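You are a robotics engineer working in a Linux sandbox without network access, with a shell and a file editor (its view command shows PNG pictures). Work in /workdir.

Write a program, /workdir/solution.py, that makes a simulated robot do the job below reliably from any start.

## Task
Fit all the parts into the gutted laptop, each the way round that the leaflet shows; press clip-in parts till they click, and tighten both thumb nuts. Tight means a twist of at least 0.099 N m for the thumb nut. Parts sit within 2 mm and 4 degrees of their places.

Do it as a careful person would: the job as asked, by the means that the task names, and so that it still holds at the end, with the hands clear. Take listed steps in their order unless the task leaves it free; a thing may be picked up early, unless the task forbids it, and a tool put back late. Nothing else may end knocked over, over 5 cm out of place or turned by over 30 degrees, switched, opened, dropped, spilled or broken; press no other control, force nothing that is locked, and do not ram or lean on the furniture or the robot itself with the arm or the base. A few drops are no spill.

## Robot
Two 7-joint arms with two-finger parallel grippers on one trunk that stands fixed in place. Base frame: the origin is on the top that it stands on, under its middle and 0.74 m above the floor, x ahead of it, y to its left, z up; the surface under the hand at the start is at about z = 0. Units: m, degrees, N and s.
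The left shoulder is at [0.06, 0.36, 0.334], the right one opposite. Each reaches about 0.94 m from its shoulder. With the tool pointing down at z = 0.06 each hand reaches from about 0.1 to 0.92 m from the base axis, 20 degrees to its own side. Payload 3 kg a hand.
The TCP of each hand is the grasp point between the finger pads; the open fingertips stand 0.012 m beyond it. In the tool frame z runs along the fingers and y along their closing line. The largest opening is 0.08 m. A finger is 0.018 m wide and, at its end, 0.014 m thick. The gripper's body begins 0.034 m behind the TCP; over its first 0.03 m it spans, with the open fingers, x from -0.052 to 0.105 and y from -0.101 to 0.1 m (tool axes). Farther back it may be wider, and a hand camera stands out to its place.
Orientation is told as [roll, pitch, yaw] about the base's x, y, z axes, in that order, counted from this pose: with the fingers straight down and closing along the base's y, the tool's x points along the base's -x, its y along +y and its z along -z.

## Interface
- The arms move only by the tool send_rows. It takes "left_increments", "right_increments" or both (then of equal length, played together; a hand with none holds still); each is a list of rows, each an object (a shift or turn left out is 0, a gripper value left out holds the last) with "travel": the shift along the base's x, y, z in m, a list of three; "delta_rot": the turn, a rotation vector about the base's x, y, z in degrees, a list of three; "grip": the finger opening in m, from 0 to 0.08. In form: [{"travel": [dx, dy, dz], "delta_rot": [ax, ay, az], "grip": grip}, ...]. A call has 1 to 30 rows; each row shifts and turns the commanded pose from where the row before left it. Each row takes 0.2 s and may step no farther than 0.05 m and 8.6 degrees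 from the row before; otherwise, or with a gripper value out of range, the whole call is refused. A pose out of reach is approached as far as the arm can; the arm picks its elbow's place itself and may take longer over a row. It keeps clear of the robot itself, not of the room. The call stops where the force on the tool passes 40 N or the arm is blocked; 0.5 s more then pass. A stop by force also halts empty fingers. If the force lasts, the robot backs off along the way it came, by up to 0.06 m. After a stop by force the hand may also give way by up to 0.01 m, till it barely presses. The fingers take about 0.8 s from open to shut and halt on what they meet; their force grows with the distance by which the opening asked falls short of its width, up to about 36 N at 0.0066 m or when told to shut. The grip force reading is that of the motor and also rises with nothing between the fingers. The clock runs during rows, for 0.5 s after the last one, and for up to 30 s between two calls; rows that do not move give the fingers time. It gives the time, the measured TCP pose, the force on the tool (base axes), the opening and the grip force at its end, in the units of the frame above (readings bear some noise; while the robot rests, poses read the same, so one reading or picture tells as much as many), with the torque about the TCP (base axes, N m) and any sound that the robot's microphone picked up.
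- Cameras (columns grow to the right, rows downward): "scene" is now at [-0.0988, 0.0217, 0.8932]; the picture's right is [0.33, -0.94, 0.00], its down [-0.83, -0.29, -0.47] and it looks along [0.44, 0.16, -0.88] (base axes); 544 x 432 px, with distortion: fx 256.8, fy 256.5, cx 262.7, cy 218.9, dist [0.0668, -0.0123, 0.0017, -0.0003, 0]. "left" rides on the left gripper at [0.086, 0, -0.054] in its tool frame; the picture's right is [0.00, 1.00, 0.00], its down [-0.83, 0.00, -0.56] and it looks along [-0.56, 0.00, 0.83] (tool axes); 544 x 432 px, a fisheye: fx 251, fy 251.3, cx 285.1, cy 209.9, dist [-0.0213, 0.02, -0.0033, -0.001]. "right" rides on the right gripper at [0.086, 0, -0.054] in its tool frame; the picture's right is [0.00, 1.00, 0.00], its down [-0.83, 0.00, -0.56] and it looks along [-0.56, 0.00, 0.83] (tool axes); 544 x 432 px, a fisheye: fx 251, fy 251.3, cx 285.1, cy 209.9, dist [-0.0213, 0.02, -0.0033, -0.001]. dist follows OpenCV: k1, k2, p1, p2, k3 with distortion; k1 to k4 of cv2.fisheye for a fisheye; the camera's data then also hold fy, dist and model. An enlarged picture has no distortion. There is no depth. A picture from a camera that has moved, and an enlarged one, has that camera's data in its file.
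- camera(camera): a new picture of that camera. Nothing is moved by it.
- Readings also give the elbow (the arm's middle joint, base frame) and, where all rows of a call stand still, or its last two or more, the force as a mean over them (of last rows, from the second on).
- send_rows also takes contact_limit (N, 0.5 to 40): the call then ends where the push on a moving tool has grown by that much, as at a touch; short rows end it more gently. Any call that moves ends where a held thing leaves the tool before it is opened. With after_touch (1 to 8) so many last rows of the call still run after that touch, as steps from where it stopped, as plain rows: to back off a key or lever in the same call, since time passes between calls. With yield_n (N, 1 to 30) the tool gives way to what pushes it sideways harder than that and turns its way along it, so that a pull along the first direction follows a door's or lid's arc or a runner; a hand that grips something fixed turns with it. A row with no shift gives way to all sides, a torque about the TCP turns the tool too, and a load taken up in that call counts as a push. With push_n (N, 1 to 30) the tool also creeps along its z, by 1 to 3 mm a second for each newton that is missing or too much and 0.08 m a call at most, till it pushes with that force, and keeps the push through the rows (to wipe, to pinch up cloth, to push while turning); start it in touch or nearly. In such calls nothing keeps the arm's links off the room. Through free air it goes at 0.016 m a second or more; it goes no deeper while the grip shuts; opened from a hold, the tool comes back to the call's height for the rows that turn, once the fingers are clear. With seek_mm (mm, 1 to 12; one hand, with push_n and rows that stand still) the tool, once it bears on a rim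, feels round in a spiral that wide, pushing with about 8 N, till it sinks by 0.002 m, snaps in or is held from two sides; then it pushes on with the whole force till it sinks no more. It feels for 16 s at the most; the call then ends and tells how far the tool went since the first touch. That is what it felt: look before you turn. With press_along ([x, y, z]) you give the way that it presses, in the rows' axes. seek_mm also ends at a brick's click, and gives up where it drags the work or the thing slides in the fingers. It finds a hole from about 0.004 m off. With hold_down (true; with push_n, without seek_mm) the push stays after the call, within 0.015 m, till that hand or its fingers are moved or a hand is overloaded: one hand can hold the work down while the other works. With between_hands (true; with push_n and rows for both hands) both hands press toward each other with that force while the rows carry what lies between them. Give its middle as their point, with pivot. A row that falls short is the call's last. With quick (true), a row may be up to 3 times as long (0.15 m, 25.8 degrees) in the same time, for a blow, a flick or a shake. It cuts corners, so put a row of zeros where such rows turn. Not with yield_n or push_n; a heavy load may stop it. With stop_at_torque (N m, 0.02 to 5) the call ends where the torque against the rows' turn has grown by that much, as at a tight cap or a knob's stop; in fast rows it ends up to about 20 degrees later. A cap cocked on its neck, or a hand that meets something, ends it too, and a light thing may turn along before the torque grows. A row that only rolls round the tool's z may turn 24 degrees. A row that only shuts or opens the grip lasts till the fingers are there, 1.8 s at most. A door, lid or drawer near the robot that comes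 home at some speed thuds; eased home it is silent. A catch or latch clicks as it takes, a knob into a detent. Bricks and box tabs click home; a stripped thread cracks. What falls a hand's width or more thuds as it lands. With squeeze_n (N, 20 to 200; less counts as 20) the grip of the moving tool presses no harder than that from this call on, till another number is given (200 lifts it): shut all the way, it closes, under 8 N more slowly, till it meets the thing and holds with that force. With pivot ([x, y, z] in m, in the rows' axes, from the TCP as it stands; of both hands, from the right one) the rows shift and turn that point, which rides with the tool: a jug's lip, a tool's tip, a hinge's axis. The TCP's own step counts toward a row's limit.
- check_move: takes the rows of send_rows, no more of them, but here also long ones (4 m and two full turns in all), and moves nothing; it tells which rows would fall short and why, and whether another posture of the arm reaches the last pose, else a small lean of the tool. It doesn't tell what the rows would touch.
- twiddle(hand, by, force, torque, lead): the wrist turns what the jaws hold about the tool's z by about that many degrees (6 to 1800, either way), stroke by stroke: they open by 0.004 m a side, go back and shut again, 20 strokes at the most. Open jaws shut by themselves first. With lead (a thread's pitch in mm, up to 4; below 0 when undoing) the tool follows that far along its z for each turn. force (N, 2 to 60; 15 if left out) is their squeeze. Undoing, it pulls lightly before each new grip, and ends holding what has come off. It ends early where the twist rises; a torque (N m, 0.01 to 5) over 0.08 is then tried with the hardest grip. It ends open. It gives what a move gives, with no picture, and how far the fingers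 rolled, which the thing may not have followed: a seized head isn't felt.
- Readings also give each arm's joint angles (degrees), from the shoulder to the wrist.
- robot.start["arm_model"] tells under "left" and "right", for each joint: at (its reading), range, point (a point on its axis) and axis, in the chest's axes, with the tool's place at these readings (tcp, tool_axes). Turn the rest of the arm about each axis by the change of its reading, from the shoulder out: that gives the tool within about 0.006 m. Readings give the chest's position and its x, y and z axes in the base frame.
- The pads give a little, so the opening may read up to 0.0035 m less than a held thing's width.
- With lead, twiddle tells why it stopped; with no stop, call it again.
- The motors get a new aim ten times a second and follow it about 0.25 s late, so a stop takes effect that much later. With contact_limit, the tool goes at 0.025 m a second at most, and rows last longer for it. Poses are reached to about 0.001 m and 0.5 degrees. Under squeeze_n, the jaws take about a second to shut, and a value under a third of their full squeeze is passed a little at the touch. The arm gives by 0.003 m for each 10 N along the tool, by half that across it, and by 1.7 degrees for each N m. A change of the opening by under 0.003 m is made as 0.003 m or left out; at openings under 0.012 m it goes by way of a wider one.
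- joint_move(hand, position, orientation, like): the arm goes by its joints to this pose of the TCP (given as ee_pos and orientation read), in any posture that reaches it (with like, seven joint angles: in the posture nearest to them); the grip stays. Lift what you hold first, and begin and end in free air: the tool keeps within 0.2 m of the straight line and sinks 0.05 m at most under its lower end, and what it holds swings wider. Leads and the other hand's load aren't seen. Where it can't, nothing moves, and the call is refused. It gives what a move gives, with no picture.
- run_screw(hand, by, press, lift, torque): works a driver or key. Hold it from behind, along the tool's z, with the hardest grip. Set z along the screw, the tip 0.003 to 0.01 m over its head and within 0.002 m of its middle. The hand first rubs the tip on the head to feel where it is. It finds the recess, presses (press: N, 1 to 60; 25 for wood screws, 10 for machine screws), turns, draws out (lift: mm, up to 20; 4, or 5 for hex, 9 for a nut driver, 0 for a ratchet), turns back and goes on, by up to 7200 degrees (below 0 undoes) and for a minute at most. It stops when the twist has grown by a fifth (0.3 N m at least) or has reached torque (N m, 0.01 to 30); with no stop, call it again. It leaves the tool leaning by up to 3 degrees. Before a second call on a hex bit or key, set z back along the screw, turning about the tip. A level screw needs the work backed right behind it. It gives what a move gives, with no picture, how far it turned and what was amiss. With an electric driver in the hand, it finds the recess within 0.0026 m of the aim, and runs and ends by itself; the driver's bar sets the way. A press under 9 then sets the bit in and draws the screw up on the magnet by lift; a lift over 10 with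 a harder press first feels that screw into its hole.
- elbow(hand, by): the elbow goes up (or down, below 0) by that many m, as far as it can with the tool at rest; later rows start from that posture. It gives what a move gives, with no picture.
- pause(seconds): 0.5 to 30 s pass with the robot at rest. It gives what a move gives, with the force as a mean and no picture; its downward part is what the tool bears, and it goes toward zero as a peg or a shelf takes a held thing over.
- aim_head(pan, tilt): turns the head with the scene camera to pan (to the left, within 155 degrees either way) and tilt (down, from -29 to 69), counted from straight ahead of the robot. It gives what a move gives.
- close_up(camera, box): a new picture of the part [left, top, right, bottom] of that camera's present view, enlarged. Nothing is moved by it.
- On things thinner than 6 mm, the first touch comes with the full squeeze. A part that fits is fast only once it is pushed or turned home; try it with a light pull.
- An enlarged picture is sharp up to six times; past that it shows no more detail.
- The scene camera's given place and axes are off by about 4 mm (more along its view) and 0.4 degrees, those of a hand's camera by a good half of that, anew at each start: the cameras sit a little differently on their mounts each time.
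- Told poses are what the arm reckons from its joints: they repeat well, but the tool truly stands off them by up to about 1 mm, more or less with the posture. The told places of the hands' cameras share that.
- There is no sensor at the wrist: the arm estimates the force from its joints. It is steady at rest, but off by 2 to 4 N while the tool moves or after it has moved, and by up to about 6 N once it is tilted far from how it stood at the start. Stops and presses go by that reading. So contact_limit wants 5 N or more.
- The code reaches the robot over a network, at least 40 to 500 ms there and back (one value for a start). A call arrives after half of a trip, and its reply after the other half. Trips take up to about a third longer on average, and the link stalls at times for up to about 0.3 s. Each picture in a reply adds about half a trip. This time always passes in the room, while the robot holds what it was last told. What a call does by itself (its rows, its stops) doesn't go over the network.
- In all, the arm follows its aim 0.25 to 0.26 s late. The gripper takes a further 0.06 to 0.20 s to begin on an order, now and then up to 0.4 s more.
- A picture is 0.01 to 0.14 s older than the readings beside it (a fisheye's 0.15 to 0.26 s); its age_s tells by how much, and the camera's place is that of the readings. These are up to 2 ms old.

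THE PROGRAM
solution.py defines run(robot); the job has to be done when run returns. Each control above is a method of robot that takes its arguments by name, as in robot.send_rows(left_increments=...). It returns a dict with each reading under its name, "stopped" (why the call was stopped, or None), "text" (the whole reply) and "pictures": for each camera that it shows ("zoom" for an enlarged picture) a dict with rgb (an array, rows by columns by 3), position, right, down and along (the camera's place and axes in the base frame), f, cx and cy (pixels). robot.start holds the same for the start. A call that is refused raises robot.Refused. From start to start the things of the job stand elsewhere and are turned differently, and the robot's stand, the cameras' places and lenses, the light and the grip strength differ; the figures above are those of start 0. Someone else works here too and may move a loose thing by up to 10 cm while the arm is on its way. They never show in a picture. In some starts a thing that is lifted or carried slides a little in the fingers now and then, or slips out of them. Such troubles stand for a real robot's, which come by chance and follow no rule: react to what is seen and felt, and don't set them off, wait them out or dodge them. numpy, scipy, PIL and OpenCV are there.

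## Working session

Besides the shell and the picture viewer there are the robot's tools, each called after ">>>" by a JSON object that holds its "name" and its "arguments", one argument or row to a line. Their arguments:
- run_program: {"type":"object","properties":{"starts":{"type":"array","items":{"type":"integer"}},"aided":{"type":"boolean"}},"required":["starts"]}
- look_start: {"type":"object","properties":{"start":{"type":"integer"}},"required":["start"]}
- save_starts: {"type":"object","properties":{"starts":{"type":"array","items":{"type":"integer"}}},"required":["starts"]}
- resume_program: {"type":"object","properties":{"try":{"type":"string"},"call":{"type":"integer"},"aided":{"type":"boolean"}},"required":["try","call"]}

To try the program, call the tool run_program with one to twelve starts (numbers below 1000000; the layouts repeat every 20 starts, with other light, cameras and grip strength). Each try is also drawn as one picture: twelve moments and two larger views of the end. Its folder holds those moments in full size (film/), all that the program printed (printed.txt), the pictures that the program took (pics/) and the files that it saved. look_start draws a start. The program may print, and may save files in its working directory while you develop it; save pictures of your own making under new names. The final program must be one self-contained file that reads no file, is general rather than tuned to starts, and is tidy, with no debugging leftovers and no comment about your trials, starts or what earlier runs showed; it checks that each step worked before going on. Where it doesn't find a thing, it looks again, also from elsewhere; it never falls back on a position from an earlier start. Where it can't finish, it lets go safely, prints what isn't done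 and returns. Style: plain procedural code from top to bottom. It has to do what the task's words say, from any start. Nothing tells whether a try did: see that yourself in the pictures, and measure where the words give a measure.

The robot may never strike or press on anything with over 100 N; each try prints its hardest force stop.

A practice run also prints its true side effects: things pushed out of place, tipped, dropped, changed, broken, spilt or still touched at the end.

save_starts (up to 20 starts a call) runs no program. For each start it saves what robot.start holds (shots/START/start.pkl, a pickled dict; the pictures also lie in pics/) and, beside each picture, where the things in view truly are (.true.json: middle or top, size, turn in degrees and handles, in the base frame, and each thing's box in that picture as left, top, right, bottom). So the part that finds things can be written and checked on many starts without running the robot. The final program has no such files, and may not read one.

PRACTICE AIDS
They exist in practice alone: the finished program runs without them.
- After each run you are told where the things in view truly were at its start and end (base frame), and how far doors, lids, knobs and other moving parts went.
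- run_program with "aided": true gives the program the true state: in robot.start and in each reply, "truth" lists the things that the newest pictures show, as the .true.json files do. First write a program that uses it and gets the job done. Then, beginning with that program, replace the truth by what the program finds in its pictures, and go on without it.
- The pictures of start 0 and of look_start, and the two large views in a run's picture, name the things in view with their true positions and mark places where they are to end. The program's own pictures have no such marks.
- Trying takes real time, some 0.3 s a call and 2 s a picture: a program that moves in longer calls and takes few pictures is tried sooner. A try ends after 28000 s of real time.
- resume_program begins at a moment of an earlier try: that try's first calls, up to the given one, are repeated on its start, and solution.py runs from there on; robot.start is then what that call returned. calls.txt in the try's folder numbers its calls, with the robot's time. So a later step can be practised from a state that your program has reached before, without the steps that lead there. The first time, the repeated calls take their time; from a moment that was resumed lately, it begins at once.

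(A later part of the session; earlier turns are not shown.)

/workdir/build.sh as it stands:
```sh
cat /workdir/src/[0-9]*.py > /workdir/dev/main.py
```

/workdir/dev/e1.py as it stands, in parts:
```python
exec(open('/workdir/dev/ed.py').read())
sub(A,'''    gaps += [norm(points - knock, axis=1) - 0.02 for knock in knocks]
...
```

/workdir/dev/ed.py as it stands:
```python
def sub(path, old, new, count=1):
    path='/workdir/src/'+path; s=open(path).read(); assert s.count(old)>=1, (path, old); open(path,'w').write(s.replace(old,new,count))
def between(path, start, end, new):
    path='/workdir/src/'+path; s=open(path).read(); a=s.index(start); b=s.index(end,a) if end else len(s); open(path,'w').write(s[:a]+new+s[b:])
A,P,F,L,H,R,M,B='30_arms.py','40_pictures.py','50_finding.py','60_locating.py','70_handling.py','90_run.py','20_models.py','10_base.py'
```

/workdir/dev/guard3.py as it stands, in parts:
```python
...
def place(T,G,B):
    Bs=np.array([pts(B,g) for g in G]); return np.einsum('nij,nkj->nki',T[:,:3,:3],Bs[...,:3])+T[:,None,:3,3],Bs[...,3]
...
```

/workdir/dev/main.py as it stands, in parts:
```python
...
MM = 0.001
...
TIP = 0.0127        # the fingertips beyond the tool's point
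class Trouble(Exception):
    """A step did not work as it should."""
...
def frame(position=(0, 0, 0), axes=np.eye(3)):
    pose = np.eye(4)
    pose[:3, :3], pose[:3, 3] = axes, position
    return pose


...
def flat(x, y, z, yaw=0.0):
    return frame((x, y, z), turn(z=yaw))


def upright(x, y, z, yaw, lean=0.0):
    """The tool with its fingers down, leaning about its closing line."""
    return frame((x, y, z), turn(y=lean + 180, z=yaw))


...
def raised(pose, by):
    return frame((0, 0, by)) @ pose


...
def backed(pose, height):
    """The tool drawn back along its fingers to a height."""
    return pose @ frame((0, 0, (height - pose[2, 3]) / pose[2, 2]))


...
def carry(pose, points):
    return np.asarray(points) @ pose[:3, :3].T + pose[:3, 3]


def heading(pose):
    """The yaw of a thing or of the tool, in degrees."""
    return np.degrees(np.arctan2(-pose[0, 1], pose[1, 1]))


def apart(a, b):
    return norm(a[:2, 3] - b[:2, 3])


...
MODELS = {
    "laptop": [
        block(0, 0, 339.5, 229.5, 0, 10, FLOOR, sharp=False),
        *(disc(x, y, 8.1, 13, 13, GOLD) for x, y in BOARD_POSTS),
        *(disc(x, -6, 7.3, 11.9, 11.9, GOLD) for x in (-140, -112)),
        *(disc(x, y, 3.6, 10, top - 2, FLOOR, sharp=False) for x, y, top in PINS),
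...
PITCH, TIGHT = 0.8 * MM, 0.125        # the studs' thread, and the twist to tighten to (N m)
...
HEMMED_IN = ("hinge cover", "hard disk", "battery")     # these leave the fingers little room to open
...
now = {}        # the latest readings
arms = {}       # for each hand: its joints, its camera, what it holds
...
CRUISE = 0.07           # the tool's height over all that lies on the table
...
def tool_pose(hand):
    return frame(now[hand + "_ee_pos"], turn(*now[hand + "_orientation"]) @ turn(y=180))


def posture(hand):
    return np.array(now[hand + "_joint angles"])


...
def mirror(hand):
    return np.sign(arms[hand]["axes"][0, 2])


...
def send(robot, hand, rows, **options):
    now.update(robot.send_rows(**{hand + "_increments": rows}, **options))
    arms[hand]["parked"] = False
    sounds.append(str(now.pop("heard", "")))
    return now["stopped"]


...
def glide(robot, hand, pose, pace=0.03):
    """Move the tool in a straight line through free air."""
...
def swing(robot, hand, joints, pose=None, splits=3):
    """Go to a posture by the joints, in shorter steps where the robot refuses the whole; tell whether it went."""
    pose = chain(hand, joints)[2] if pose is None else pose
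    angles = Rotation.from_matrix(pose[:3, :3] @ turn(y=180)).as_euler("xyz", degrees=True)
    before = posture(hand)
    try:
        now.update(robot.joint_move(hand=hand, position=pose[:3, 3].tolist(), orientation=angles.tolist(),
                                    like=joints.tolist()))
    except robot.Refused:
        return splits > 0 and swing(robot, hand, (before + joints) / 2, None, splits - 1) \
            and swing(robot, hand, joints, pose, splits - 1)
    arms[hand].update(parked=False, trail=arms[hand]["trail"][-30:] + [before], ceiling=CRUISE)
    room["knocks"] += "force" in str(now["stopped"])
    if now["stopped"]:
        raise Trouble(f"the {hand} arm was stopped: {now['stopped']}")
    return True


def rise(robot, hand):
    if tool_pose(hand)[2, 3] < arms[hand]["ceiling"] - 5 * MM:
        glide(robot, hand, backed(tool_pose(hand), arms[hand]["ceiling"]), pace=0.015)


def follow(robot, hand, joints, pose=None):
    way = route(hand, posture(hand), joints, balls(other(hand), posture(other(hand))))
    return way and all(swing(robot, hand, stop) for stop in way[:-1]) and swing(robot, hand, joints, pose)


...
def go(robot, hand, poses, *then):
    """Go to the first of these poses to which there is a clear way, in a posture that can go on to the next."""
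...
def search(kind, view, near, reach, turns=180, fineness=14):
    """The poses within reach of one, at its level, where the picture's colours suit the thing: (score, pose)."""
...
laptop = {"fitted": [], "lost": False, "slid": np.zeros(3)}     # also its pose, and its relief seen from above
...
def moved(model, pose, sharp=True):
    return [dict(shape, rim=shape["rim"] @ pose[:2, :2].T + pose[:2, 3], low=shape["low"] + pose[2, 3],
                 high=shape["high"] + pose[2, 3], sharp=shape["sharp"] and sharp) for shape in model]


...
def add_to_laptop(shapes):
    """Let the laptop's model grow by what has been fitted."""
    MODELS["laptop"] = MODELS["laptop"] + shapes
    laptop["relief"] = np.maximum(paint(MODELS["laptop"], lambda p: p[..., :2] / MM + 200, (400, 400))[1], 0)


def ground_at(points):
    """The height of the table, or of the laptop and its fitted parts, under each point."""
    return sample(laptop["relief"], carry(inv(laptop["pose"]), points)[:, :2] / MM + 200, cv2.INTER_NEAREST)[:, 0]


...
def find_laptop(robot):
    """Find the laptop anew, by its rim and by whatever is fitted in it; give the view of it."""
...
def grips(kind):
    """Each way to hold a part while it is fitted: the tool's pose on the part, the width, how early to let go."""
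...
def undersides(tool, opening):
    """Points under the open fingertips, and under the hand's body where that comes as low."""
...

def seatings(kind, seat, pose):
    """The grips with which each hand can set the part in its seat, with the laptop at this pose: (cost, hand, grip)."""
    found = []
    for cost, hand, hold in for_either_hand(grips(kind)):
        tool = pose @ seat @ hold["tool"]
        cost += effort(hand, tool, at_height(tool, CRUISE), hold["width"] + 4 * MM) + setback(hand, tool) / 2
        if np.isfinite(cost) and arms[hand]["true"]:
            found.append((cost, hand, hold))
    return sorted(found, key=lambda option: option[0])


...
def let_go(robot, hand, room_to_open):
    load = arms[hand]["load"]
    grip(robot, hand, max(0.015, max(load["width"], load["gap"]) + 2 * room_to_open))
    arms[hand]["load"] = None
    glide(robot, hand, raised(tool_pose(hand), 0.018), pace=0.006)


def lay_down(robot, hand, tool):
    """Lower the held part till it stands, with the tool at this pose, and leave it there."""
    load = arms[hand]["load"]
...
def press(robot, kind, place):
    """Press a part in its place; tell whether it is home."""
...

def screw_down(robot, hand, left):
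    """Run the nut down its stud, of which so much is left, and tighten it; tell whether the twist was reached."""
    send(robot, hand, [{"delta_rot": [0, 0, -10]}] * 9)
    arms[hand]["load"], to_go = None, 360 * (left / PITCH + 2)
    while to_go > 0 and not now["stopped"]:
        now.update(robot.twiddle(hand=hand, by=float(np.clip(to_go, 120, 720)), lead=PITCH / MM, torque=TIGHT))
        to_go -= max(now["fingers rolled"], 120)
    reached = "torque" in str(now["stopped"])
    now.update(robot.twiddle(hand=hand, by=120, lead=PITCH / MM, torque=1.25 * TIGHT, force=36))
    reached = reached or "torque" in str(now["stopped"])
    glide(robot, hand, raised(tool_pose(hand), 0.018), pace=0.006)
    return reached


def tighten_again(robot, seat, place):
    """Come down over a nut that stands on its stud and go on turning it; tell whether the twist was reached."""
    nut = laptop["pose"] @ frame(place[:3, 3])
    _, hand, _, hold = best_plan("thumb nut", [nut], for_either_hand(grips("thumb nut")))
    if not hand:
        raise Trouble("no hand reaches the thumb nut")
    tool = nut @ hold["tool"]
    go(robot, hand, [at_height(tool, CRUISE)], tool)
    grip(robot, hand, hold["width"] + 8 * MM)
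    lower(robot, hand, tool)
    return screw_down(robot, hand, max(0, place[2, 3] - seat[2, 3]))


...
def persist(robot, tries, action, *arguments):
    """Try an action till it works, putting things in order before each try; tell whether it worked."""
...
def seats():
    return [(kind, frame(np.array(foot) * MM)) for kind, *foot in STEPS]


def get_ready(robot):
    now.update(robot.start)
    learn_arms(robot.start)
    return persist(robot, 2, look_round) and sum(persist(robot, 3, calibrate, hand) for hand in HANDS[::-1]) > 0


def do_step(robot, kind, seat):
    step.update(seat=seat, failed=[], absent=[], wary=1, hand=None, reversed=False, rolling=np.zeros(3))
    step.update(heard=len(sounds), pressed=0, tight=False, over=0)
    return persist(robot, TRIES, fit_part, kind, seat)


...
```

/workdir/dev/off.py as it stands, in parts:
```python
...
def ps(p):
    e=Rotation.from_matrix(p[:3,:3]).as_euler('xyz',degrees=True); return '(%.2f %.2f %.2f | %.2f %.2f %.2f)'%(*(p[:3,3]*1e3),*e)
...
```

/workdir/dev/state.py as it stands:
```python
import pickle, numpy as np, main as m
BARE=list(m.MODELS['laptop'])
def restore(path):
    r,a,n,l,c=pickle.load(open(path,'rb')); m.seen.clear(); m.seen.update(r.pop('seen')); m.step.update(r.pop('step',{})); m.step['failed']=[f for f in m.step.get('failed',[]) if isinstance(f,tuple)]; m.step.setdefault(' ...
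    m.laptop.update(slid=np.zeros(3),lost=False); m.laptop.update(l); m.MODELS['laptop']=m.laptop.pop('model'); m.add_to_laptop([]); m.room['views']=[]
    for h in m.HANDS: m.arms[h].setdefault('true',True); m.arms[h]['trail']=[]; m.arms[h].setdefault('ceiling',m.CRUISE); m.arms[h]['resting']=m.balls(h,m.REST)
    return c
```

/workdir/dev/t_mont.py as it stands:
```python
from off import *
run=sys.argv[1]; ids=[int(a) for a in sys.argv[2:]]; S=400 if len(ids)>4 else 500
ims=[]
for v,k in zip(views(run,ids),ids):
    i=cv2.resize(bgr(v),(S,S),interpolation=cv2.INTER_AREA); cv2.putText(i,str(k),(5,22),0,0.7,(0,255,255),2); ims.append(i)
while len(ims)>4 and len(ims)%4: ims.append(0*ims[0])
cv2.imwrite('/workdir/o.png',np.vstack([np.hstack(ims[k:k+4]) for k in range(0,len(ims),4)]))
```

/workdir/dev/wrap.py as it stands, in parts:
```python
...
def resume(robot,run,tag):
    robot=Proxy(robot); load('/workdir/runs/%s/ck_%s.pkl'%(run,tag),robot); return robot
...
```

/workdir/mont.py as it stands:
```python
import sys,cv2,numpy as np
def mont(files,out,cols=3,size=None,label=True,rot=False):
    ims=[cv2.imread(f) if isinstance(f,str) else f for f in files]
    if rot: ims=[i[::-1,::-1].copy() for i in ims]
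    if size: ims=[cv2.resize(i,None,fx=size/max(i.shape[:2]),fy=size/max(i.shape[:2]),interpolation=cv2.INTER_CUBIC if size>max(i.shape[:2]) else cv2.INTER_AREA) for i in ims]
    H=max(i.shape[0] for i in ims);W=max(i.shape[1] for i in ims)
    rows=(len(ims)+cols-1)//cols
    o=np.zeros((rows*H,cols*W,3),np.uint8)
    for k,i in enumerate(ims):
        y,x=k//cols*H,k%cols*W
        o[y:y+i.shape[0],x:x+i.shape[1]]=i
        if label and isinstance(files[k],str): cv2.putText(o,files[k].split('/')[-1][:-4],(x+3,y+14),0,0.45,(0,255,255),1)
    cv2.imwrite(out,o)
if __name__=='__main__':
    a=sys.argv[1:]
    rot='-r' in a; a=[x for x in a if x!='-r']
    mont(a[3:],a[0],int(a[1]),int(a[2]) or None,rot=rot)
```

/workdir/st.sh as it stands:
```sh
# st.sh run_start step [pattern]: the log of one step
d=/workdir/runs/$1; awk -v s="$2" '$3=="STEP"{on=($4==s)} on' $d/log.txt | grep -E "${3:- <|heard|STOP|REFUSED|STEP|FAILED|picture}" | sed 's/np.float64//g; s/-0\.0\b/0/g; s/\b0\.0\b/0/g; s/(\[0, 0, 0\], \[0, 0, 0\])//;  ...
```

```bash
cd /workdir; W=200 sh st.sh 079_start154 12 '.' | sed -n '/^1060/,/^1100/p' | grep -v "fit measure" | cut -c1-200; python dev/t_mont.py 079_start154 182 195 196 197 204 210
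```

```text
1060 picture 188 left [ 0.177 -0.01 0.066] 0.038542867825258925
1060 fit best_of v 188 (176.81 -10.42 61.67 | 0.08 0.45 -158.61) d (-0.07 0.48 0.38 | 0.09 0.46 -0.46) ±(0.30 0.08 0.11 | 0.30 0.36 0.25) share 0.87
1060 fit best_of v 188 (176.83 -10.31 61.85 | 0.05 1.01 -158.34) d (0.01 0.07 0.08 | 0.01 -0.03 -0.00) ±(0.29 0.08 0.11 | 0.30 0.36 0.25) share 0.87
1060 <pick (-0.51 -0.16 -0.73 | -0.54 -0.18 0.28)
1060 CHECKPOINT picked12 call 1060
1061 join l 1.0 (432.0 383.1 70.3) [-0.6, 15.1, 1.3] F [1.4, -0.2, -0.6] gap 0.0435 gf 28.2 
1062 picture 189 left [0.428 0.383 0.056] 0.038542867825258925
1062 fit best_of v 189 (428.05 382.85 50.82 | 0.15 -0.04 -88.97) d (-0.01 0.43 0.26 | 0.07 0.08 -0.01) ±(0.29 0.08 0.11 | 0.30 0.36 0.25) share 0.90
1062 fit best_of v 189 (427.97 382.97 50.97 | 0.13 0.23 -88.78) d (-0.13 0.35 0.40 | 0.05 0.36 0.17) ±(0.62 0.12 0.16 | 0.50 0.99 0.66) share 0.90
1062 fit best_of v 189 (428.18 383.03 50.73 | 0.75 0.29 -88.75) d (-0.19 0.56 0.16 | 0.67 0.42 0.20) ±(0.61 0.71 0.32 | 7.51 0.98 0.63) share 0.90
1063 picture 190 left [0.408 0.382 0.01 ] 0.12
1064 send l ([-0.1, 0.4, -10.8], [0, 0.1, 0]) (432.4 384.1 59.1) [-0.7, 15.1, 1.3] F [1.9, -0.9, 1.1] gap 0.0435 gf 27.2 
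1065 send l ([-0.4, -0.5, -4.0]) (432.0 383.0 55.4) [-0.7, 15.1, 1.3] F [2.3, -0.6, 0.8] gap 0.0435 gf 27.3 
1066 send l ([0, 0.4, -3.9]) (431.9 382.8 51.7) [-0.7, 15.1, 1.3] F [1.7, 0, 1.0] gap 0.0435 gf 27.1 
1067 picture 191 left [0.428 0.383 0.037] 0.038542867825258925
1067 fit best_of v 191 (427.79 382.50 32.19 | 0.13 -0.21 -88.93) d (-0.01 0.27 0.22 | 0.05 0.01 -0.00) ±(0.29 0.08 0.11 | 0.30 0.36 0.25) share 0.91
1067 fit best_of v 191 (427.70 382.57 32.35 | 0.11 -0.15 -88.89) d (-0.07 0.17 0.38 | 0.03 0.08 0.04) ±(0.65 0.12 0.16 | 0.50 1.03 0.69) share 0.91
1067 fit best_of v 191 (427.65 382.59 32.41 | -0.06 -0.16 -88.90) d (-0.09 0.12 0.44 | -0.14 0.06 0.03) ±(0.65 0.84 0.46 | 7.62 1.03 0.70) share 0.91
1068 picture 192 left [0.408 0.383 0.01 ] 0.12
1069 send l ([0, 0.7, -4.0]) (431.6 383.6 47.6) [-0.7, 15.1, 1.3] F [1.2, -0.3, 1.4] gap 0.0435 gf 27.7 
1070 send l ([0.2, 0, -4.0]) (431.6 383.9 43.5) [-0.7, 15.1, 1.3] F [1.2, -0.1, 1.7] gap 0.0435 gf 27.3 
1071 send l ([0.2, -0.2, -2.8]) (431.5 383.8 40.8) [-0.7, 15.1, 1.3] F [1.0, -0.2, 2.2] gap 0.0435 gf 27.2 
1072 picture 193 left [0.427 0.384 0.026] 0.038542867825258925
1072 fit best_of v 193 (427.06 383.49 21.02 | 0.07 -0.25 -88.91) d (0.00 -0.07 -0.05 | -0.01 -0.02 0.02) ±(0.30 0.11 0.13 | 0.30 0.44 0.34) share 0.09
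1072 fit best_of v 193 (427.49 383.67 21.90 | 0.14 0.44 -88.61) d (-0.17 0.36 0.83 | 0.06 0.66 0.32) ±(0.67 0.14 0.17 | 0.50 1.06 0.78) share 0.54
1072 fit best_of v 193 (425.81 384.20 21.22 | -0.63 5.12 -91.50) d (-0.73 -1.30 0.15 | -0.73 5.34 -2.59) ±(0.56 0.85 0.70 | 7.36 1.39 0.89) share 0.17
1073 send l ([0, 0, 12.0]) (431.7 383.5 52.8) [-0.7, 15.1, 1.3] F [1.5, 1.3, -1.7] gap 0.0435 gf 27.3 
1074 picture 194 left [0.427 0.383 0.038] 0.038542867825258925
1074 fit best_of v 194 (427.30 383.20 33.05 | 0.08 -0.19 -88.95) d (-0.01 -0.03 -0.02 | -0.00 0.03 -0.02) ±(0.30 0.11 0.13 | 0.30 0.43 0.34) share 0.10
1074 fit best_of v 194 (427.80 383.38 33.95 | 0.15 0.42 -88.57) d (-0.01 0.11 0.05 | 0.01 -0.02 0.03) ±(0.29 0.08 0.11 | 0.30 0.36 0.25) share 0.92
1075 picture 195 left [0.408 0.383 0.01 ] 0.12
1076 send l ([0.2, 0.1, -1.5], [-0.4, 0, -0.3]) (431.8 383.7 51.1) [-0.7, 15.1, 1.3] F [1.1, 1.2, -0.4] gap 0.0435 gf 27.9 
1077 send l ([0.1, 0, -1.5], [-0.4, 0, -0.3]) (431.9 383.8 49.5) [-1.2, 15.1, 0.7] F [1.2, 1.7, -0.2] gap 0.0435 gf 27.1 
1078 send l ([0, 0, -1.5]) (432.2 383.6 47.8) [-1.2, 15.1, 0.7] F [1.0, 1.1, 0.4] gap 0.0435 gf 27.4 
1079 send l ([-0.2, 0, -1.5]) (432.0 383.5 46.5) [-1.2, 15.1, 0.7] F [1.0, 0.8, 0.3] gap 0.0435 gf 27.6 
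1080 send l ([0, 0.1, -1.5]) (432.3 383.6 44.6) [-1.2, 15.1, 0.7] F [1.0, 0.4, 0.6] gap 0.0435 gf 27.6 
1081 send l ([-0.3, 0, -1.5]) (432.3 383.5 42.9) [-1.2, 15.1, 0.7] F [1.6, 0.7, 0.7] gap 0.0435 gf 27.2 
1082 send l ([-0.3, 0.1, -1.5]) (431.9 384.7 41.6) [-1.2, 15.2, 0.7] F [1.9, 0.5, 0.4] gap 0.0435 gf 27.2 
1083 send l ([0, -0.8, -1.5]) (431.8 383.4 39.2) [-1.2, 15.1, 0.7] F [1.7, 0.9, 1.3] gap 0.0435 gf 27.0 
1084 send l ([0.1, 0.2, -0.9]) (431.9 383.4 39.3) [-1.2, 15.1, 0.7] F [1.8, 0.9, 1.5] gap 0.0435 gf 27.6 
1085 send l ([0, 0.2, -1.0]) (431.7 383.4 38.2) [-1.2, 15.1, 0.7] F [1.5, 1.2, 1.3] gap 0.0435 gf 27.4 
1086 send l ([0, 0, -1.5]) (431.8 383.4 37.1) [-1.0, 15.2, 0.8] F [0.5, 1.1, 3.5] gap 0.0435 gf 27.5 
1087 send l ([0, 0, -1.5]) (431.5 383.7 36.6) [-0.8, 15.2, 0.9] F [-0.5, 0.7, 6.5] gap 0.0435 gf 26.8 
1088 send l ([0, 0, -1.5]) (431.9 383.7 36.1) [-0.7, 15.3, 1.0] F [-1.4, 0, 9.9] gap 0.0435 gf 27.3 
1089 send l ([0, 0, -1.5]) (432.6 383.3 33.1) [-1.0, 15.1, 0.6] F [3.6, -1.2, 1.7] gap 0.0435 gf 27.2 
1090 send l ([0, 0, -0.8]) (432.1 383.3 31.8) [-0.9, 15.0, 0.6] F [3.0, -0.1, 5.1] gap 0.0435 gf 27.6 
1090 <set_in 2.5
1091 send l (432.4 383.2 32.3) [-0.8, 14.9, 0.5] F [1.7, -0.8, 1.1] gap 0.0462 gf 0.1 
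1092 send l ([0, 0, 18.0]) (431.7 384.0 48.1) [-1.3, 15.2, 0.7] F [1.0, 1.4, -1.4] gap 0.0465 gf 0 
1093 send l ([5.9, 0.6, 21.9]) (437.4 383.8 70.7) [-1.3, 15.2, 0.7] F [1.9, 1.0, 0.2] gap 0.0465 gf 0 
1094 join l 1.0 (486.4 384.7 100.3) [-0.1, 0.3, 0.8] F [0.4, 0.4, -0.6] gap 0.0465 gf 0 
1095 send l (486.4 384.5 100.3) [-0.2, -0.2, 0.8] F [0.6, 0.2, 0] gap 0.0603 gf 0.1 
1096 picture 196 left [0.42 0.383 0.01 ] 0.12
1097 picture 197 left [0.428 0.384 0.018] 0.038542867825258925
1097 fit inspect v 197 (427.81 383.97 11.88 | -0.71 0.25 -89.72) d (-0.30 0.29 -0.92 | -0.88 0.21 -0.58) ±(0.16 0.09 0.35 | 0.68 1.21 0.33) share 0.70
1097 <inspect (-0.30 0.29 1.08 | -0.88 0.21 -0.58)
1097 <best_plan (0.3, 'left', -90, '(-0.00 0.00 22.90 | 180.00 0.00 180.00)', None, 0)
1098 join l 1.0 (427.4 384.3 70.0) [0.3, -0.2, -89.8] F [2.2, 0.5, -0.3] gap 0.0603 gf 0.1 
1099 send l (427.5 384.3 70.0) [0.3, -0.2, -89.8] F [1.9, 0.3, -0.3] gap 0 gf 19.4 
1100 send l ([0.2, -0.4, -22.3], [0.2, 0.1, 0.1]) (427.4 383.4 47.2) [-0.1, 0.3, -89.8] F [2.7, 0.7, 0] gap 0 gf 19.3 
```

View /workdir/o.png

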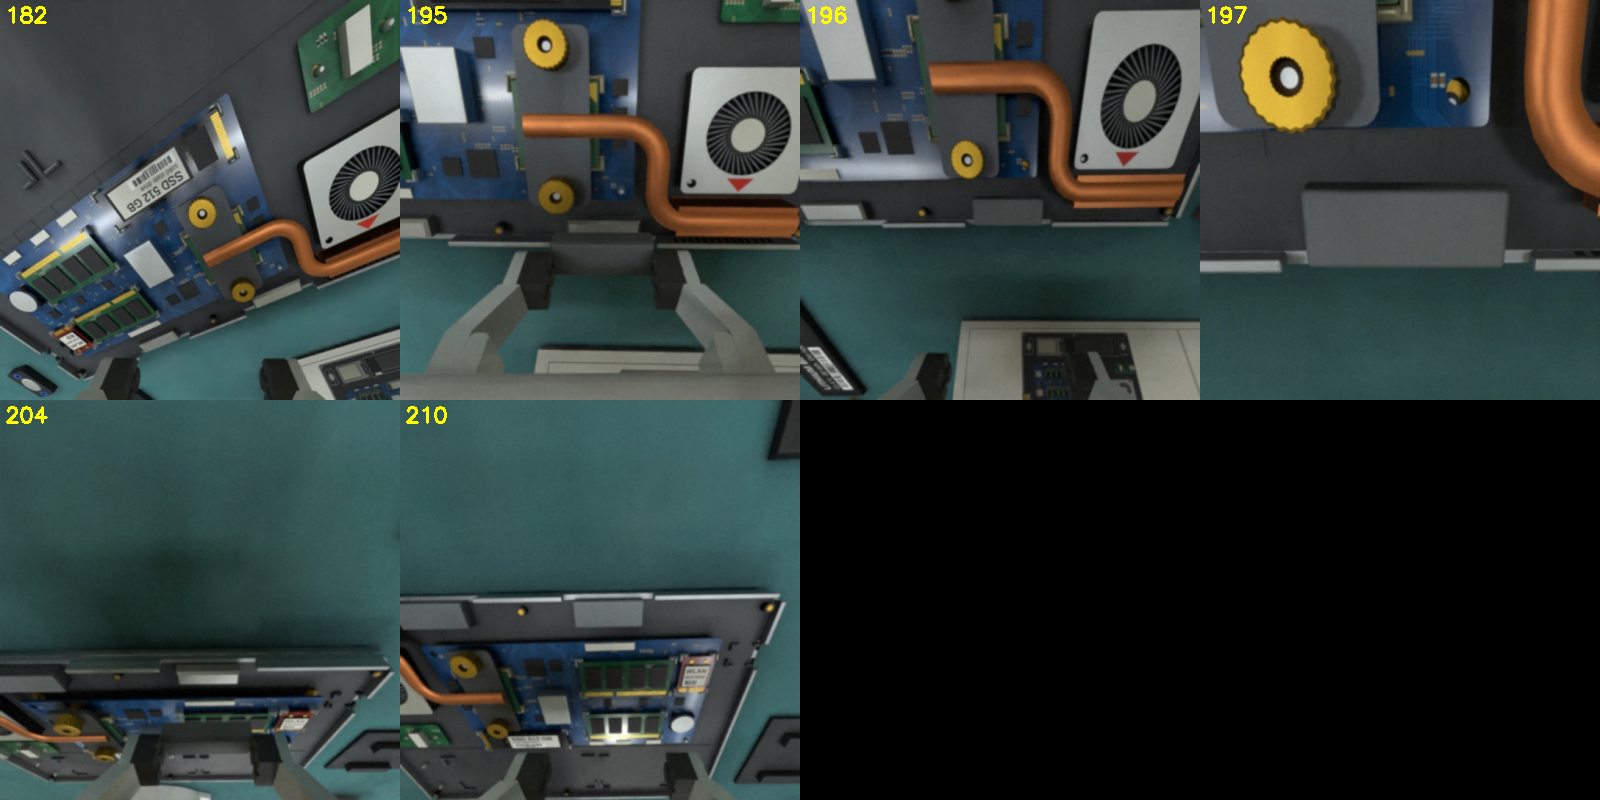

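```bash
cd /workdir; cat > dev/t_grips.py <<'E'
import sys; sys.path.insert(0,'/workdir/dev')
from off import *
import main as m
laptop['pose']=np.eye(4); add_to_laptop([])
for n,(kind,seat) in enumerate(seats()):
    out=[]
    for hold in grips(kind):
        tool=raised(seat@hold['tool'],hold['early'])
        res=[]
        for extra in (0,1.2 if kind in HEMMED_IN else 3):
            op=hold['width']+2*extra*MM
            pts=carry(tool,[(x,s*(op/2+y),TIP-h) for x in np.linspace(-.009,.009,10) for y in np.linspace(0.0005,.014,8) for s in (1,-1) for h in np.linspace(0,.02,6)])
            b=(ground_at(pts)-pts[:,2]); res.append(b.max()*1e3)
        lean=np.degrees(np.arcsin(tool[2,0]))
        body=-tool[:2,2]
        if -1<heading(hold['tool'])<179: out.append('%s(%+.0f,%+.0f)%+.0f: %.1f/%.1f'%('xy'[abs(tool[1,1])>.5],*(tool[:2,3]-seat[:2,3])*1e3,lean,*res))
    print(n,kind,' | '.join(out))
    add_to_laptop(moved(MODELS[kind],seat))
E
python dev/t_grips.py
grep -h -A0 "<best_plan.*True" runs/0[67]*/log.txt | wc -l
python - <<'E'
import glob,re,collections
c=collections.Counter()
for f in glob.glob('/workdir/runs/0[67]*/log.txt'):
    st=None;last=None
    for l in open(f):
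        w=l.split()
        if len(w)>3 and w[2]=='STEP': st=int(w[3])
        if '<best_plan' in l and 'True' in l: last=re.search(r"'\((.*?)\)'",l)[1]
        if '<set_in' in l and last:
            v=last.replace('|','').split(); c[(st,round(float(v[0])),round(float(v[1])),abs(round(float(v[4]))))]+=1
for k in sorted(c,key=str): print(k,c[k],end='; ')
E
```

```text
5113Traceback (most recent call last):
  File "/workdir/dev/t_grips.py", line 16, in <module>
    if -1<heading(hold['tool'])<179: out.append('%s(%+.0f,%+.0f)%+.0f: %.1f/%.1f'%('xy'[abs(tool[1,1])>.5],*(tool[:2,3]-seat[:2,3])*1e3,lean,*res))
                                                                                   ~~~~^^^^^^^^^^^^^^^^^^^
TypeError: string indices must be integers, not 'numpy.bool'
Traceback (most recent call last):
  File "<stdin>", line 7, in <module>
ValueError: invalid literal for int() with base 10: 'wifi'
```

```bash
cd /workdir; sed -i "s/'xy'\[abs(tool\[1,1\])>.5\]/'xy'[int(abs(tool[1,1])>.5)]/" dev/t_grips.py; python dev/t_grips.py
python - <<'E'
import glob,re,collections
c=collections.Counter()
for f in glob.glob('/workdir/runs/0[67]*/log.txt'):
    st=None;last=None
    for l in open(f):
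        w=l.split()
        if len(w)>3 and w[2]=='STEP': st=int(w[3]) if w[3].isdigit() else None
        if '<best_plan' in l and 'True' in l: last=re.search(r"'\((.*?)\)'",l)[1]
        if '<set_in' in l and last and st is not None:
            v=last.replace('|','').split(); c[(st,round(float(v[0])),round(float(v[1])),abs(round(float(v[4]))))]+=1
for k in sorted(c): print(k,c[k],end='; ')
E
```

```text
0 main board y(-19,+0)-0: -10.6/-10.6 | y(-20,+0)+15: -10.6/-10.6 | y(-18,+0)-15: -10.6/-10.6 | y(-17,+0)+28: -10.6/-10.6
1 processor x(+0,+0)-0: -1.9/-1.9 | x(+0,-1)+15: -1.9/-1.9 | x(+0,+1)-15: -1.9/-1.9
2 solid state stick y(+5,+0)-0: -1.9/-1.9 | y(+4,+0)+15: -0.8/-0.8 | y(+6,+0)-15: -2.1/-2.1
3 wifi card x(+0,+0)-0: -0.2/-0.2 | x(+0,-1)+15: -0.2/-0.2 | x(+0,+1)-15: -0.2/-0.2
4 ram module y(+0,+0)-0: -0.8/-0.8 | y(-1,+0)+15: -0.8/-0.8 | y(+1,+0)-15: -0.8/-0.8 | y(+20,+0)-0: -1.9/-1.9 | y(+19,+0)+15: -2.1/-2.1 | y(+21,+0)-15: -1.9/-1.9 | y(-20,+0)-0: -0.8/-0.8 | y(-21,+0)+15: -0.8/-0.8 | y(-19,+0)-15: -0.8/-0.8
5 ram module y(+0,+0)-0: -0.8/-0.8 | y(-1,+0)+15: -0.8/-0.8 | y(+1,+0)-15: -0.8/-0.8 | y(+20,+0)-0: -0.8/-0.8 | y(+19,+0)+15: -0.8/-0.8 | y(+21,+0)-15: -1.9/-1.9 | y(-20,+0)-0: -0.8/-0.8 | y(-21,+0)+15: -1.8/-1.8 | y(-19,+0)-15: -0.8/-0.8
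6 coin cell y(+0,+0)-0: -4.1/-2.1 | y(-1,+0)+15: -6.0/-6.0 | y(+1,+0)-15: -5.8/-5.2
7 cooling fan y(+0,+0)-0: -4.5/-4.5 | y(-1,+0)+15: -4.5/-4.5 | y(+1,+0)-15: -4.5/-4.5 | y(+2,+0)+28: -4.5/-4.5 | x(+0,+0)-0: -5.5/2.2 | x(+0,-1)+15: -5.5/2.2 | x(+0,+1)-15: -5.5/2.2 | x(+0,+2)+28: -5.5/2.2
8 port board y(+11,+0)-0: -4.4/-4.4 | y(+9,+0)+15: -4.4/-4.4 | y(+12,+0)-15: -4.4/-4.4 | y(+13,+0)+28: -4.4/-4.4
9 heat sink x(-46,+23)-0: -2.1/-2.1 | x(-46,+22)+15: -2.1/-2.1 | x(-46,+24)-15: -2.1/-2.1 | x(-46,+25)+28: -2.1/-2.1
10 thumb nut x(+0,+0)-0: -4.0/-4.0
11 thumb nut x(+0,+0)-0: -4.0/-4.0
12 hinge cover x(+0,+6)-0: -1.0/4.6 | x(+0,+5)+15: 2.7/2.7 | x(+0,+8)-15: -2.6/-2.6 | x(+0,+9)+28: -1.7/-1.7
13 hinge cover x(+0,+6)-0: -1.0/-1.0 | x(+0,+5)+15: -1.5/-1.5 | x(+0,+8)-15: -2.6/-2.6 | x(+0,+9)+28: -1.9/-1.9
14 charging jack y(-2,+0)-0: -4.5/-4.5 | y(-3,+0)+15: -4.5/-4.5 | y(-1,+0)-15: -0.9/-0.9 | y(+0,+0)+28: -4.5/-4.5
15 hard disk y(+0,+0)-0: -3.0/4.7 | y(-1,+0)+15: -3.0/4.7 | y(+1,+0)-15: -3.0/4.7 | y(+2,+0)+28: -3.0/4.7
16 battery y(+0,+0)-0: 4.7/4.7 | y(-1,+0)+15: 4.7/4.7 | y(+1,+0)-15: 4.7/4.7 | y(+2,+0)+28: 4.7/4.7 | y(+22,+0)-0: 4.7/4.7 | y(+21,+0)+15: 4.7/4.7 | y(+23,+0)-15: 4.7/4.7 | y(+24,+0)+28: 4.7/4.7 | y(-25,+0)-0: 4.7/4.7 | y(-26,+0)+15: 4.7/4.7 | y(-24,+0)-15: 4.7/4.7 | y(-23,+0)+28: 4.7/4.7 | y(-50,+0)-0: 4.7/4.7 | y(-51,+0)+15: 4.7/4.7 | y(-49,+0)-15: 4.7/4.7 | y(-48,+0)+28: 4.7/4.7 | y(+62,+0)-0: 4.7/4.7 | y(+61,+0)+15: 4.7/4.7 | y(+63,+0)-15: 4.7/4.7 | y(+64,+0)+28: 4.7/4.7
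17 speaker y(+0,+0)-0: -3.0/4.7 | y(-1,+0)+15: -0.9/4.7 | y(+1,+0)-15: -3.0/4.7 | y(+2,+0)+28: -3.0/4.7 | x(+0,+0)-0: -0.6/-0.6 | x(+0,-1)+15: -0.6/-0.6 | x(+0,+1)-15: -0.6/-0.6 | x(+0,+2)+28: -0.6/-0.6
18 speaker y(+0,+0)-0: -3.0/4.7 | y(-1,+0)+15: -3.0/4.7 | y(+1,+0)-15: -0.9/4.7 | y(+2,+0)+28: -3.0/4.7 | x(+0,+0)-0: -0.7/-0.1 | x(+0,-1)+15: -0.7/-0.1 | x(+0,+1)-15: -0.7/-0.1 | x(+0,+2)+28: -0.7/-0.1
(0, -20, 0, 15) 4; (0, -19, 0, 0) 131; (0, -17, 0, 28) 1; (1, 0, -1, 15) 14; (1, 0, 0, 0) 108; (2, 4, 0, 15) 1; (2, 5, 0, 0) 117; (2, 6, 0, 15) 3; (3, 0, -1, 15) 25; (3, 0, 0, 0) 98; (4, 0, 0, 0) 121; (5, 0, 0, 0) 121; (6, 0, 0, 0) 128; (7, 0, 0, 0) 124; (7, 0, 2, 28) 2; (8, 9, 0, 15) 1; (8, 10, 0, 0) 121; (8, 13, 0, 28) 1; (9, -46, 22, 15) 2; (9, -46, 23, 0) 122; (10, 0, 0, 0) 121; (11, 0, 0, 0) 124; (12, 0, 5, 15) 6; (12, 0, 6, 0) 119; (12, 0, 8, 15) 4; (13, 0, 5, 15) 12; (13, 0, 6, 0) 135; (13, 0, 8, 15) 1; (13, 0, 9, 28) 1; (14, -2, 0, 0) 125; (15, -1, 0, 15) 4; (15, 0, 0, 0) 115; (15, 1, 0, 15) 4; (15, 2, 0, 28) 2; (16, -51, 0, 15) 1; (16, -50, 0, 0) 4; (16, -24, 0, 15) 1; (16, 0, 0, 0) 65; (16, 22, 0, 0) 10; (16, 61, 0, 15) 1; (16, 62, 0, 0) 40; (16, 63, 0, 15) 1; (16, 64, 0, 28) 1; (17, -1, 0, 15) 1; (17, 0, -1, 15) 13; (17, 0, 0, 0) 107; (17, 1, 0, 15) 5; (18, -2, 0, 28) 2; (18, 0, -1, 15) 4; (18, 0, 0, 0) 113; 
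```

```bash
cd /workdir; cat > solution.py <<'E'
import sys; sys.path.insert(0,'/workdir/dev')
from wrap import *
def run(robot):
    robot=resume(robot,'079_start153','picked11')
    m.arms['right']['load']=None
    for k in range(20):
        r=robot.twiddle(hand='right',by=120,lead=0.8,torque=0.125); m.now.update(r)
        print(k,r['time_s'],np.round(np.array(r['right_ee_pos'])*1e3,1),r['right_orientation'],r['right_finger_gap'],r['right_joint angles'][-1],r['fingers rolled'],r['strokes'],str(r['stopped'])[:30])
        if r['stopped']: break
    m.glide(robot,'right',m.raised(m.tool_pose('right'),0.018),pace=0.006)
    x,y=m.tool_pose('right')[:2,3]
    hover=m.upright(x,y,0.07,0)
    def stick():
        m.go(robot,'right',[hover]); j=m.posture('right')
        m.glide(robot,'right',m.upright(x,y,0.046,0))
        m.send(robot,'right',[{"delta_rot":[0,0,-10]}]*9); print(m.posture('right'),m.now['right_orientation'])
        try: m.rise(robot,'right'); print('rose')
        except m.Trouble as e: print(e,m.posture('right'))
        return j
    j=stick()
    try: m.glide(robot,'right',hover); print('glide ok',m.posture('right'),m.now['right_orientation'])
    except m.Trouble as e: print('glide',e,m.posture('right'))
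    j=stick()
    print('swing',m.swing(robot,'right',j),m.posture('right'))
E
```

```text
(no output)
```

>>> {"name": "resume_program", "arguments": {
  "try": "079_start153",
  "call": 1058
}}

```text
start 153: the program ran to its end; ended at 2091 s after 35 calls; force stops 0; side effects: none; picture: runs/080_start153/film.png
truly, at the start (base frame, m): gutted laptop middle [0.285, 0.26, 0.009], turned -90.0 degrees; main board middle [0.124, 0.599, 0.016], turned 142.0 degrees; heat sink middle [0.354, 0.567, 0.009], turned -100.0 degrees; cooling fan middle [0.348, 0.776, 0.005], turned 142.0 degrees; port board middle [0.4, -0.081, 0.005], turned -16.0 degrees; laptop speaker middle [0.45, 0.033, 0.005], turned -60.0 degrees; laptop speaker middle [0.556, -0.127, 0.005], turned -150.0 degrees; processor middle [0.245, -0.059, 0.015], turned -86.0 degrees; ram module middle [0.234, 0.014, 0.016], turned -86.0 degrees; ram module middle [0.296, 0.019, 0.016], turned -86.0 degrees; solid state stick middle [0.305, -0.079, 0.016], turned -86.0 degrees; wifi card middle [0.25, -0.119, 0.016], turned -86.0 degrees; coin cell middle [0.306, -0.151, 0.016], turned -86.0 degrees; thumb nut middle [0.058, -0.123, 0.005], turned -68.0 degrees; thumb nut middle [0.088, 0.093, 0.005], turned -49.0 degrees; charging jack middle [-0.034, 0.077, 0.006], turned 153.0 degrees
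truly, at the end (base frame, m): gutted laptop middle [0.286, 0.26, 0.009], turned -90.0 degrees; main board middle [0.32, 0.228, 0.022], turned -90.0 degrees; heat sink middle [0.342, 0.347, 0.019], turned -90.0 degrees; cooling fan middle [0.34, 0.383, 0.015], turned -90.0 degrees; port board middle [0.28, 0.397, 0.017], turned -91.0 degrees; laptop speaker middle [0.45, 0.033, 0.005], turned -60.0 degrees; laptop speaker middle [0.556, -0.127, 0.005], turned -150.0 degrees; processor middle [0.336, 0.296, 0.019], turned -90.0 degrees; ram module middle [0.346, 0.19, 0.02], turned -90.0 degrees; ram module middle [0.296, 0.191, 0.02], turned -90.0 degrees; solid state stick middle [0.28, 0.285, 0.02], turned -90.0 degrees; wifi card middle [0.347, 0.139, 0.02], turned -90.0 degrees; coin cell middle [0.297, 0.14, 0.02], turned -87.0 degrees; thumb nut middle [0.366, 0.296, 0.028], turned -140.0 degrees; thumb nut middle [0.306, 0.297, 0.028], turned 33.0 degrees; charging jack middle [-0.034, 0.077, 0.006], turned 153.0 degrees
0 1708.0 [305.1 294.5  42.8] [0.1, -0.3, -29.7] 0.0249 86.1 120.0 2 None
1 1728.4 [304.2 295.9  42.5] [0.5, -0.3, -29.8] 0.0251 89.9 120.0 2 None
2 1748.7 [304.8 295.3  41.5] [0.6, -0.5, -29.8] 0.0251 92.4 120.0 2 None
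3 1769.5 [305.2 295.6  40.8] [0.5, -0.8, -29.9] 0.0251 93.8 120.0 2 None
4 1789.7 [304.9 295.3  39.9] [0.5, -0.7, -30.0] 0.0251 94.8 120.0 2 None
5 1809.5 [304.8 295.3  39.3] [0.3, -0.6, -30.3] 0.0251 95.7 120.0 2 None
6 1829.9 [304.7 295.4  39.1] [0.0, -0.5, -29.9] 0.0251 95.9 120.0 2 None
7 1849.8 [304.8 295.6  38.7] [-0.1, -0.7, -29.8] 0.0251 96.6 120.0 2 None
8 1870.6 [304.9 295.5  37.8] [-0.2, -0.5, -29.7] 0.0251 96.8 120.0 2 None
9 1891.0 [304.7 295.6  37.3] [-0.3, -0.3, -29.9] 0.0251 97.1 120.0 2 None
10 1911.8 [305.2 295.2  37.4] [-0.3, -0.1, -29.9] 0.0251 97.2 120.0 2 None
11 1932.2 [304.5 295.4  37.1] [-0.3, 0.0, -29.9] 0.0251 97.4 120.0 2 None
12 1952.7 [304.7 295.4  37. ] [-0.2, 0.1, -29.9] 0.0251 97.5 120.0 2 None
13 1973.2 [305.4 295.2  36.2] [-0.5, 0.4, -29.9] 0.0251 97.2 120.0 2 None
14 1993.3 [304.9 295.5  36.1] [-0.5, 0.6, -30.1] 0.0251 97.5 120.0 2 None
15 2013.8 [305.  295.5  36.1] [-0.4, 0.8, -30.1] 0.0251 97.4 120.0 2 None
16 2034.0 [305.2 295.3  36.1] [-0.2, 0.7, -30.1] 0.0251 97.5 120.0 2 None
17 2066.6 [303.3 293.1  37.7] [0.4, 1.1, 46.7] 0.0678 29.9 37.0 2 the twist at the wrist rose to
[102.8  59.1 -41.6  87.1  46.4  51.9 118.7] [0.1, 0.2, -73.3]
the right hand fell short of its aim [103.   58.3 -41.9  87.6  45.9  52.1 118.7]
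glide ok [ 96.2  51.7 -32.5  89.2  34.   49.   50.8] [0.3, 0.0, 0.1]
[102.6  59.  -41.4  87.2  46.2  51.9 118.5] [0.0, 0.1, -73.1]
the right hand fell short of its aim [103.   57.7 -42.   87.7  45.3  52.6 118.7]
swing True [70.1 45.4 -0.7 90.5  0.4 44.1 69.1]
```

```bash
cd /workdir; cat > /tmp/e.py <<'E'
exec(open('/workdir/dev/ed.py').read())
sub(A,'''    arms[hand].update(parked=False, trail=arms[hand]["trail"][-30:] + [before], ceiling=CRUISE)
''','''    arms[hand].update(parked=False, trail=arms[hand]["trail"][-30:] + [before], ceiling=CRUISE, arrived=joints)
''')
sub(A,'''def rise(robot, hand):
    if tool_pose(hand)[2, 3] < arms[hand]["ceiling"] - 5 * MM:
        glide(robot, hand, backed(tool_pose(hand), arms[hand]["ceiling"]), pace=0.015)
''','''def rise(robot, hand):
    """Draw the tool up from its work; an arm that cannot go straight up goes back to the posture it arrived in."""
    try:
        if tool_pose(hand)[2, 3] < arms[hand]["ceiling"] - 5 * MM:
            glide(robot, hand, backed(tool_pose(hand), arms[hand]["ceiling"]), pace=0.015)
    except Trouble:
        if now["stopped"] or not swing(robot, hand, arms[hand]["arrived"]):
            raise
''')
sub(H,'''def screw_down(robot, hand, left):
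    """Run the nut down its stud, of which so much is left, and tighten it; tell whether the twist was reached."""
    send(robot, hand, [{"delta_rot": [0, 0, -10]}] * 9)
    arms[hand]["load"], to_go = None, 360 * (left / PITCH + 2)
''','''def screw_down(robot, hand, left):
    """Run the nut down its stud, of which so much is left, and tighten it; tell whether the twist was reached."""
    start, (low, high) = tool_pose(hand), arms[hand]["range"][6]
    quarter = arms[hand]["load"] and low + 10 < posture(hand)[6] + 90 * mirror(hand) < high - 10
    send(robot, hand, [{"delta_rot": [0, 0, -10]}] * 9 if quarter else [{}])
    arms[hand]["load"], to_go = None, 360 * (left / PITCH + 2)
''')
sub(H,'''    glide(robot, hand, raised(tool_pose(hand), 0.018), pace=0.006)
    return reached
''','''    glide(robot, hand, raised(tool_pose(hand), 0.018), pace=0.006)
    if apart(start, tool_pose(hand)) > 3 * MM:
        find_laptop(robot)
    return reached
''')
sub(H,'''    nut = laptop["pose"] @ frame(place[:3, 3])
''','''    nut = laptop["pose"] @ flat(*place[:2, 3], min(place[2, 3], seat[2, 3] + 2 * MM))
''')
sub(H,'''def seatings(kind, seat, pose):
''','''def snags(seat, hold):
    """Whether a finger would pass under a tall neighbour of the seat, and so lift it on the way back."""
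    under = undersides(raised(seat @ hold["tool"], hold["early"]), hold["width"])
    return (ground_at(carry(laptop["pose"], under)) > np.maximum(under[:, 2] + MM, 0.02)).any()


def seatings(kind, seat, pose):
''')
sub(H,'''        if np.isfinite(cost) and arms[hand]["true"]:
''','''        if np.isfinite(cost) and arms[hand]["true"] and not snags(seat, hold):
''')
sub(R,'''def run(robot):
    """Do the leaflet's steps in their order, draw both arms back, and tell what is left undone."""
    if get_ready(robot):
        for kind, seat in seats():
            if not do_step(robot, kind, seat):
                break
''','''def press_board(robot):
    """Nothing holds the main board down, so see that no later step has lifted it."""
    if not press(robot, *laptop["fitted"][0]):
        raise Trouble("the main board does not go home")


def run(robot):
    """Do the leaflet's steps in their order, draw both arms back, and tell what is left undone."""
    if get_ready(robot) and all(do_step(robot, kind, seat) for kind, seat in seats()):
        if not persist(robot, 3, press_board):
            print("Not done: seeing that the main board is still home.")
''')
E
python /tmp/e.py; sh build.sh; cat >> dev/t_grips.py <<'E'
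E
cat > /tmp/b.py <<'E'
import sys; sys.path.insert(0,'/workdir/dev')
from off import *
for z,yaw in ((0,0),(0.001,-88),(-0.001,-97)):
  M=list(MODELS['laptop']); laptop['pose']=flat(.3,.2,z,yaw); add_to_laptop([])
  for n,(kind,seat) in enumerate(seats()):
    for hold in grips(kind):
        if snags(seat,hold): print(n,kind,ps(hold['tool']))
    add_to_laptop(moved(MODELS[kind],seat))
  MODELS['laptop']=M
E
python /tmp/b.py; W=170 sh st.sh 079_start152 6 '<|STOP|picture' | grep -v "picture" | head -70
```

```text
12 hinge cover (-0.00 5.09 20.30 | -180.00 -15.00 -90.00)
12 hinge cover (-0.00 5.09 20.30 | 180.00 15.00 90.00)
12 hinge cover (-0.00 5.09 20.30 | -180.00 -15.00 -90.00)
12 hinge cover (-0.00 5.09 20.30 | 180.00 15.00 90.00)
12 hinge cover (-0.00 5.09 20.30 | -180.00 -15.00 -90.00)
12 hinge cover (-0.00 5.09 20.30 | 180.00 15.00 90.00)
581 <locate ('coin cell', '(294.60 -371.99 13.31 | 0.00 0.00 -88.78)')
581 <best_plan (0.6, 'left', -89, '(-0.00 0.00 13.00 | 180.00 0.00 180.00)', True, 32)
581 <best_plan None
603 <pick TROUBLE the fingers did not close on the coin cell
603 <fit_part TROUBLE the fingers did not close on the coin cell
610 <locate ('coin cell', '(315.97 -380.12 13.29 | -0.01 0.01 -90.07)')
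610 <best_plan (0.7, 'left', -60, '(-0.00 0.00 13.00 | 180.00 0.00 180.00)', True, 32)
610 <best_plan None
617 <pick TROUBLE the coin cell is not where it was
617 <fit_part TROUBLE the coin cell is not where it was
623 <locate ('coin cell', '(311.62 -375.13 13.18 | 0.00 -0.00 -89.73)')
623 <best_plan (0.5, 'left', -120, '(-0.00 0.00 13.00 | 180.00 0.00 180.00)', True, 32)
623 <best_plan None
630 <pick TROUBLE the coin cell is not where it was
630 <fit_part TROUBLE the coin cell is not where it was
675 <locate ('coin cell', '(528.38 -251.90 13.29 | 0.00 0.00 -88.78)')
675 <best_plan (0.1, 'right', -89, '(0.00 -0.00 13.00 | 180.00 0.00 -0.00)', True, 32)
675 <best_plan None
678 <pick TROUBLE the coin cell is not where it was
678 <fit_part TROUBLE the coin cell is not where it was
687 <locate ('coin cell', '(403.30 463.19 13.52 | 0.00 0.00 -95.85)')
687 <best_plan (0.6, 'left', -96, '(-0.00 0.00 13.00 | 180.00 0.00 180.00)', True, 32)
687 <best_plan None
690 <pick TROUBLE the coin cell is not where it was
690 <fit_part TROUBLE the coin cell is not where it was
696 <locate ('coin cell', '(390.07 440.43 -0.53 | 0.00 -0.00 -92.11)')
696 <best_plan (5.1, 'left', 58, '(-1.41 0.00 14.90 | 180.00 -15.00 180.00)', True, 32)
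696 <best_plan None
700 <pick TROUBLE the coin cell is not where it was
700 <fit_part TROUBLE the coin cell is not where it was
747 <locate ('coin cell', '(475.50 -243.30 13.37 | 0.00 -0.00 -88.89)')
747 <best_plan (0.1, 'right', -89, '(0.00 -0.00 13.00 | 180.00 0.00 -0.00)', True, 32)
747 <best_plan None
750 <pick TROUBLE the coin cell is not where it was
750 <fit_part TROUBLE the coin cell is not where it was
757 <locate ('coin cell', '(428.56 442.42 -0.52 | 0.00 -0.00 -95.20)')
757 <best_plan (4.2, 'left', -35, '(-0.00 0.00 13.00 | 180.00 0.00 180.00)', True, 32)
757 <best_plan None
760 <pick TROUBLE the coin cell is not where it was
760 <fit_part TROUBLE the coin cell is not where it was
764 <locate ('coin cell', '(424.04 484.77 -0.53 | 0.00 -0.00 -92.35)')
764 <best_plan (6.0, 'left', 58, '(-0.00 0.00 13.00 | 180.00 0.00 180.00)', True, 32)
764 <best_plan None
767 <pick TROUBLE the coin cell is not where it was
767 <fit_part TROUBLE the coin cell is not where it was
814 <locate ('coin cell', '(311.96 -375.63 13.21 | 0.00 0.00 -89.41)')
814 <best_plan (0.9, 'left', 1, '(-0.00 0.00 13.00 | 180.00 0.00 180.00)', True, 32)
814 <best_plan None
837 <pick (-0.65 -0.13 0.06 | -0.81 0.12 -0.12)
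859 <set_in 2.4
866 <inspect (0.49 0.11 3.20 | -0.30 -0.32 0.30)
866 <best_plan (0.2, 'left', -91, '(-0.00 -0.00 15.55 | -180.00 0.00 -120.00)', None, 0)
872 <come_down ('left', '(353.27 -49.25 33.24 | 179.68 -0.07 148.88)')
882 <push 33.4
883 <press True
883 <fit_part coin cell
```

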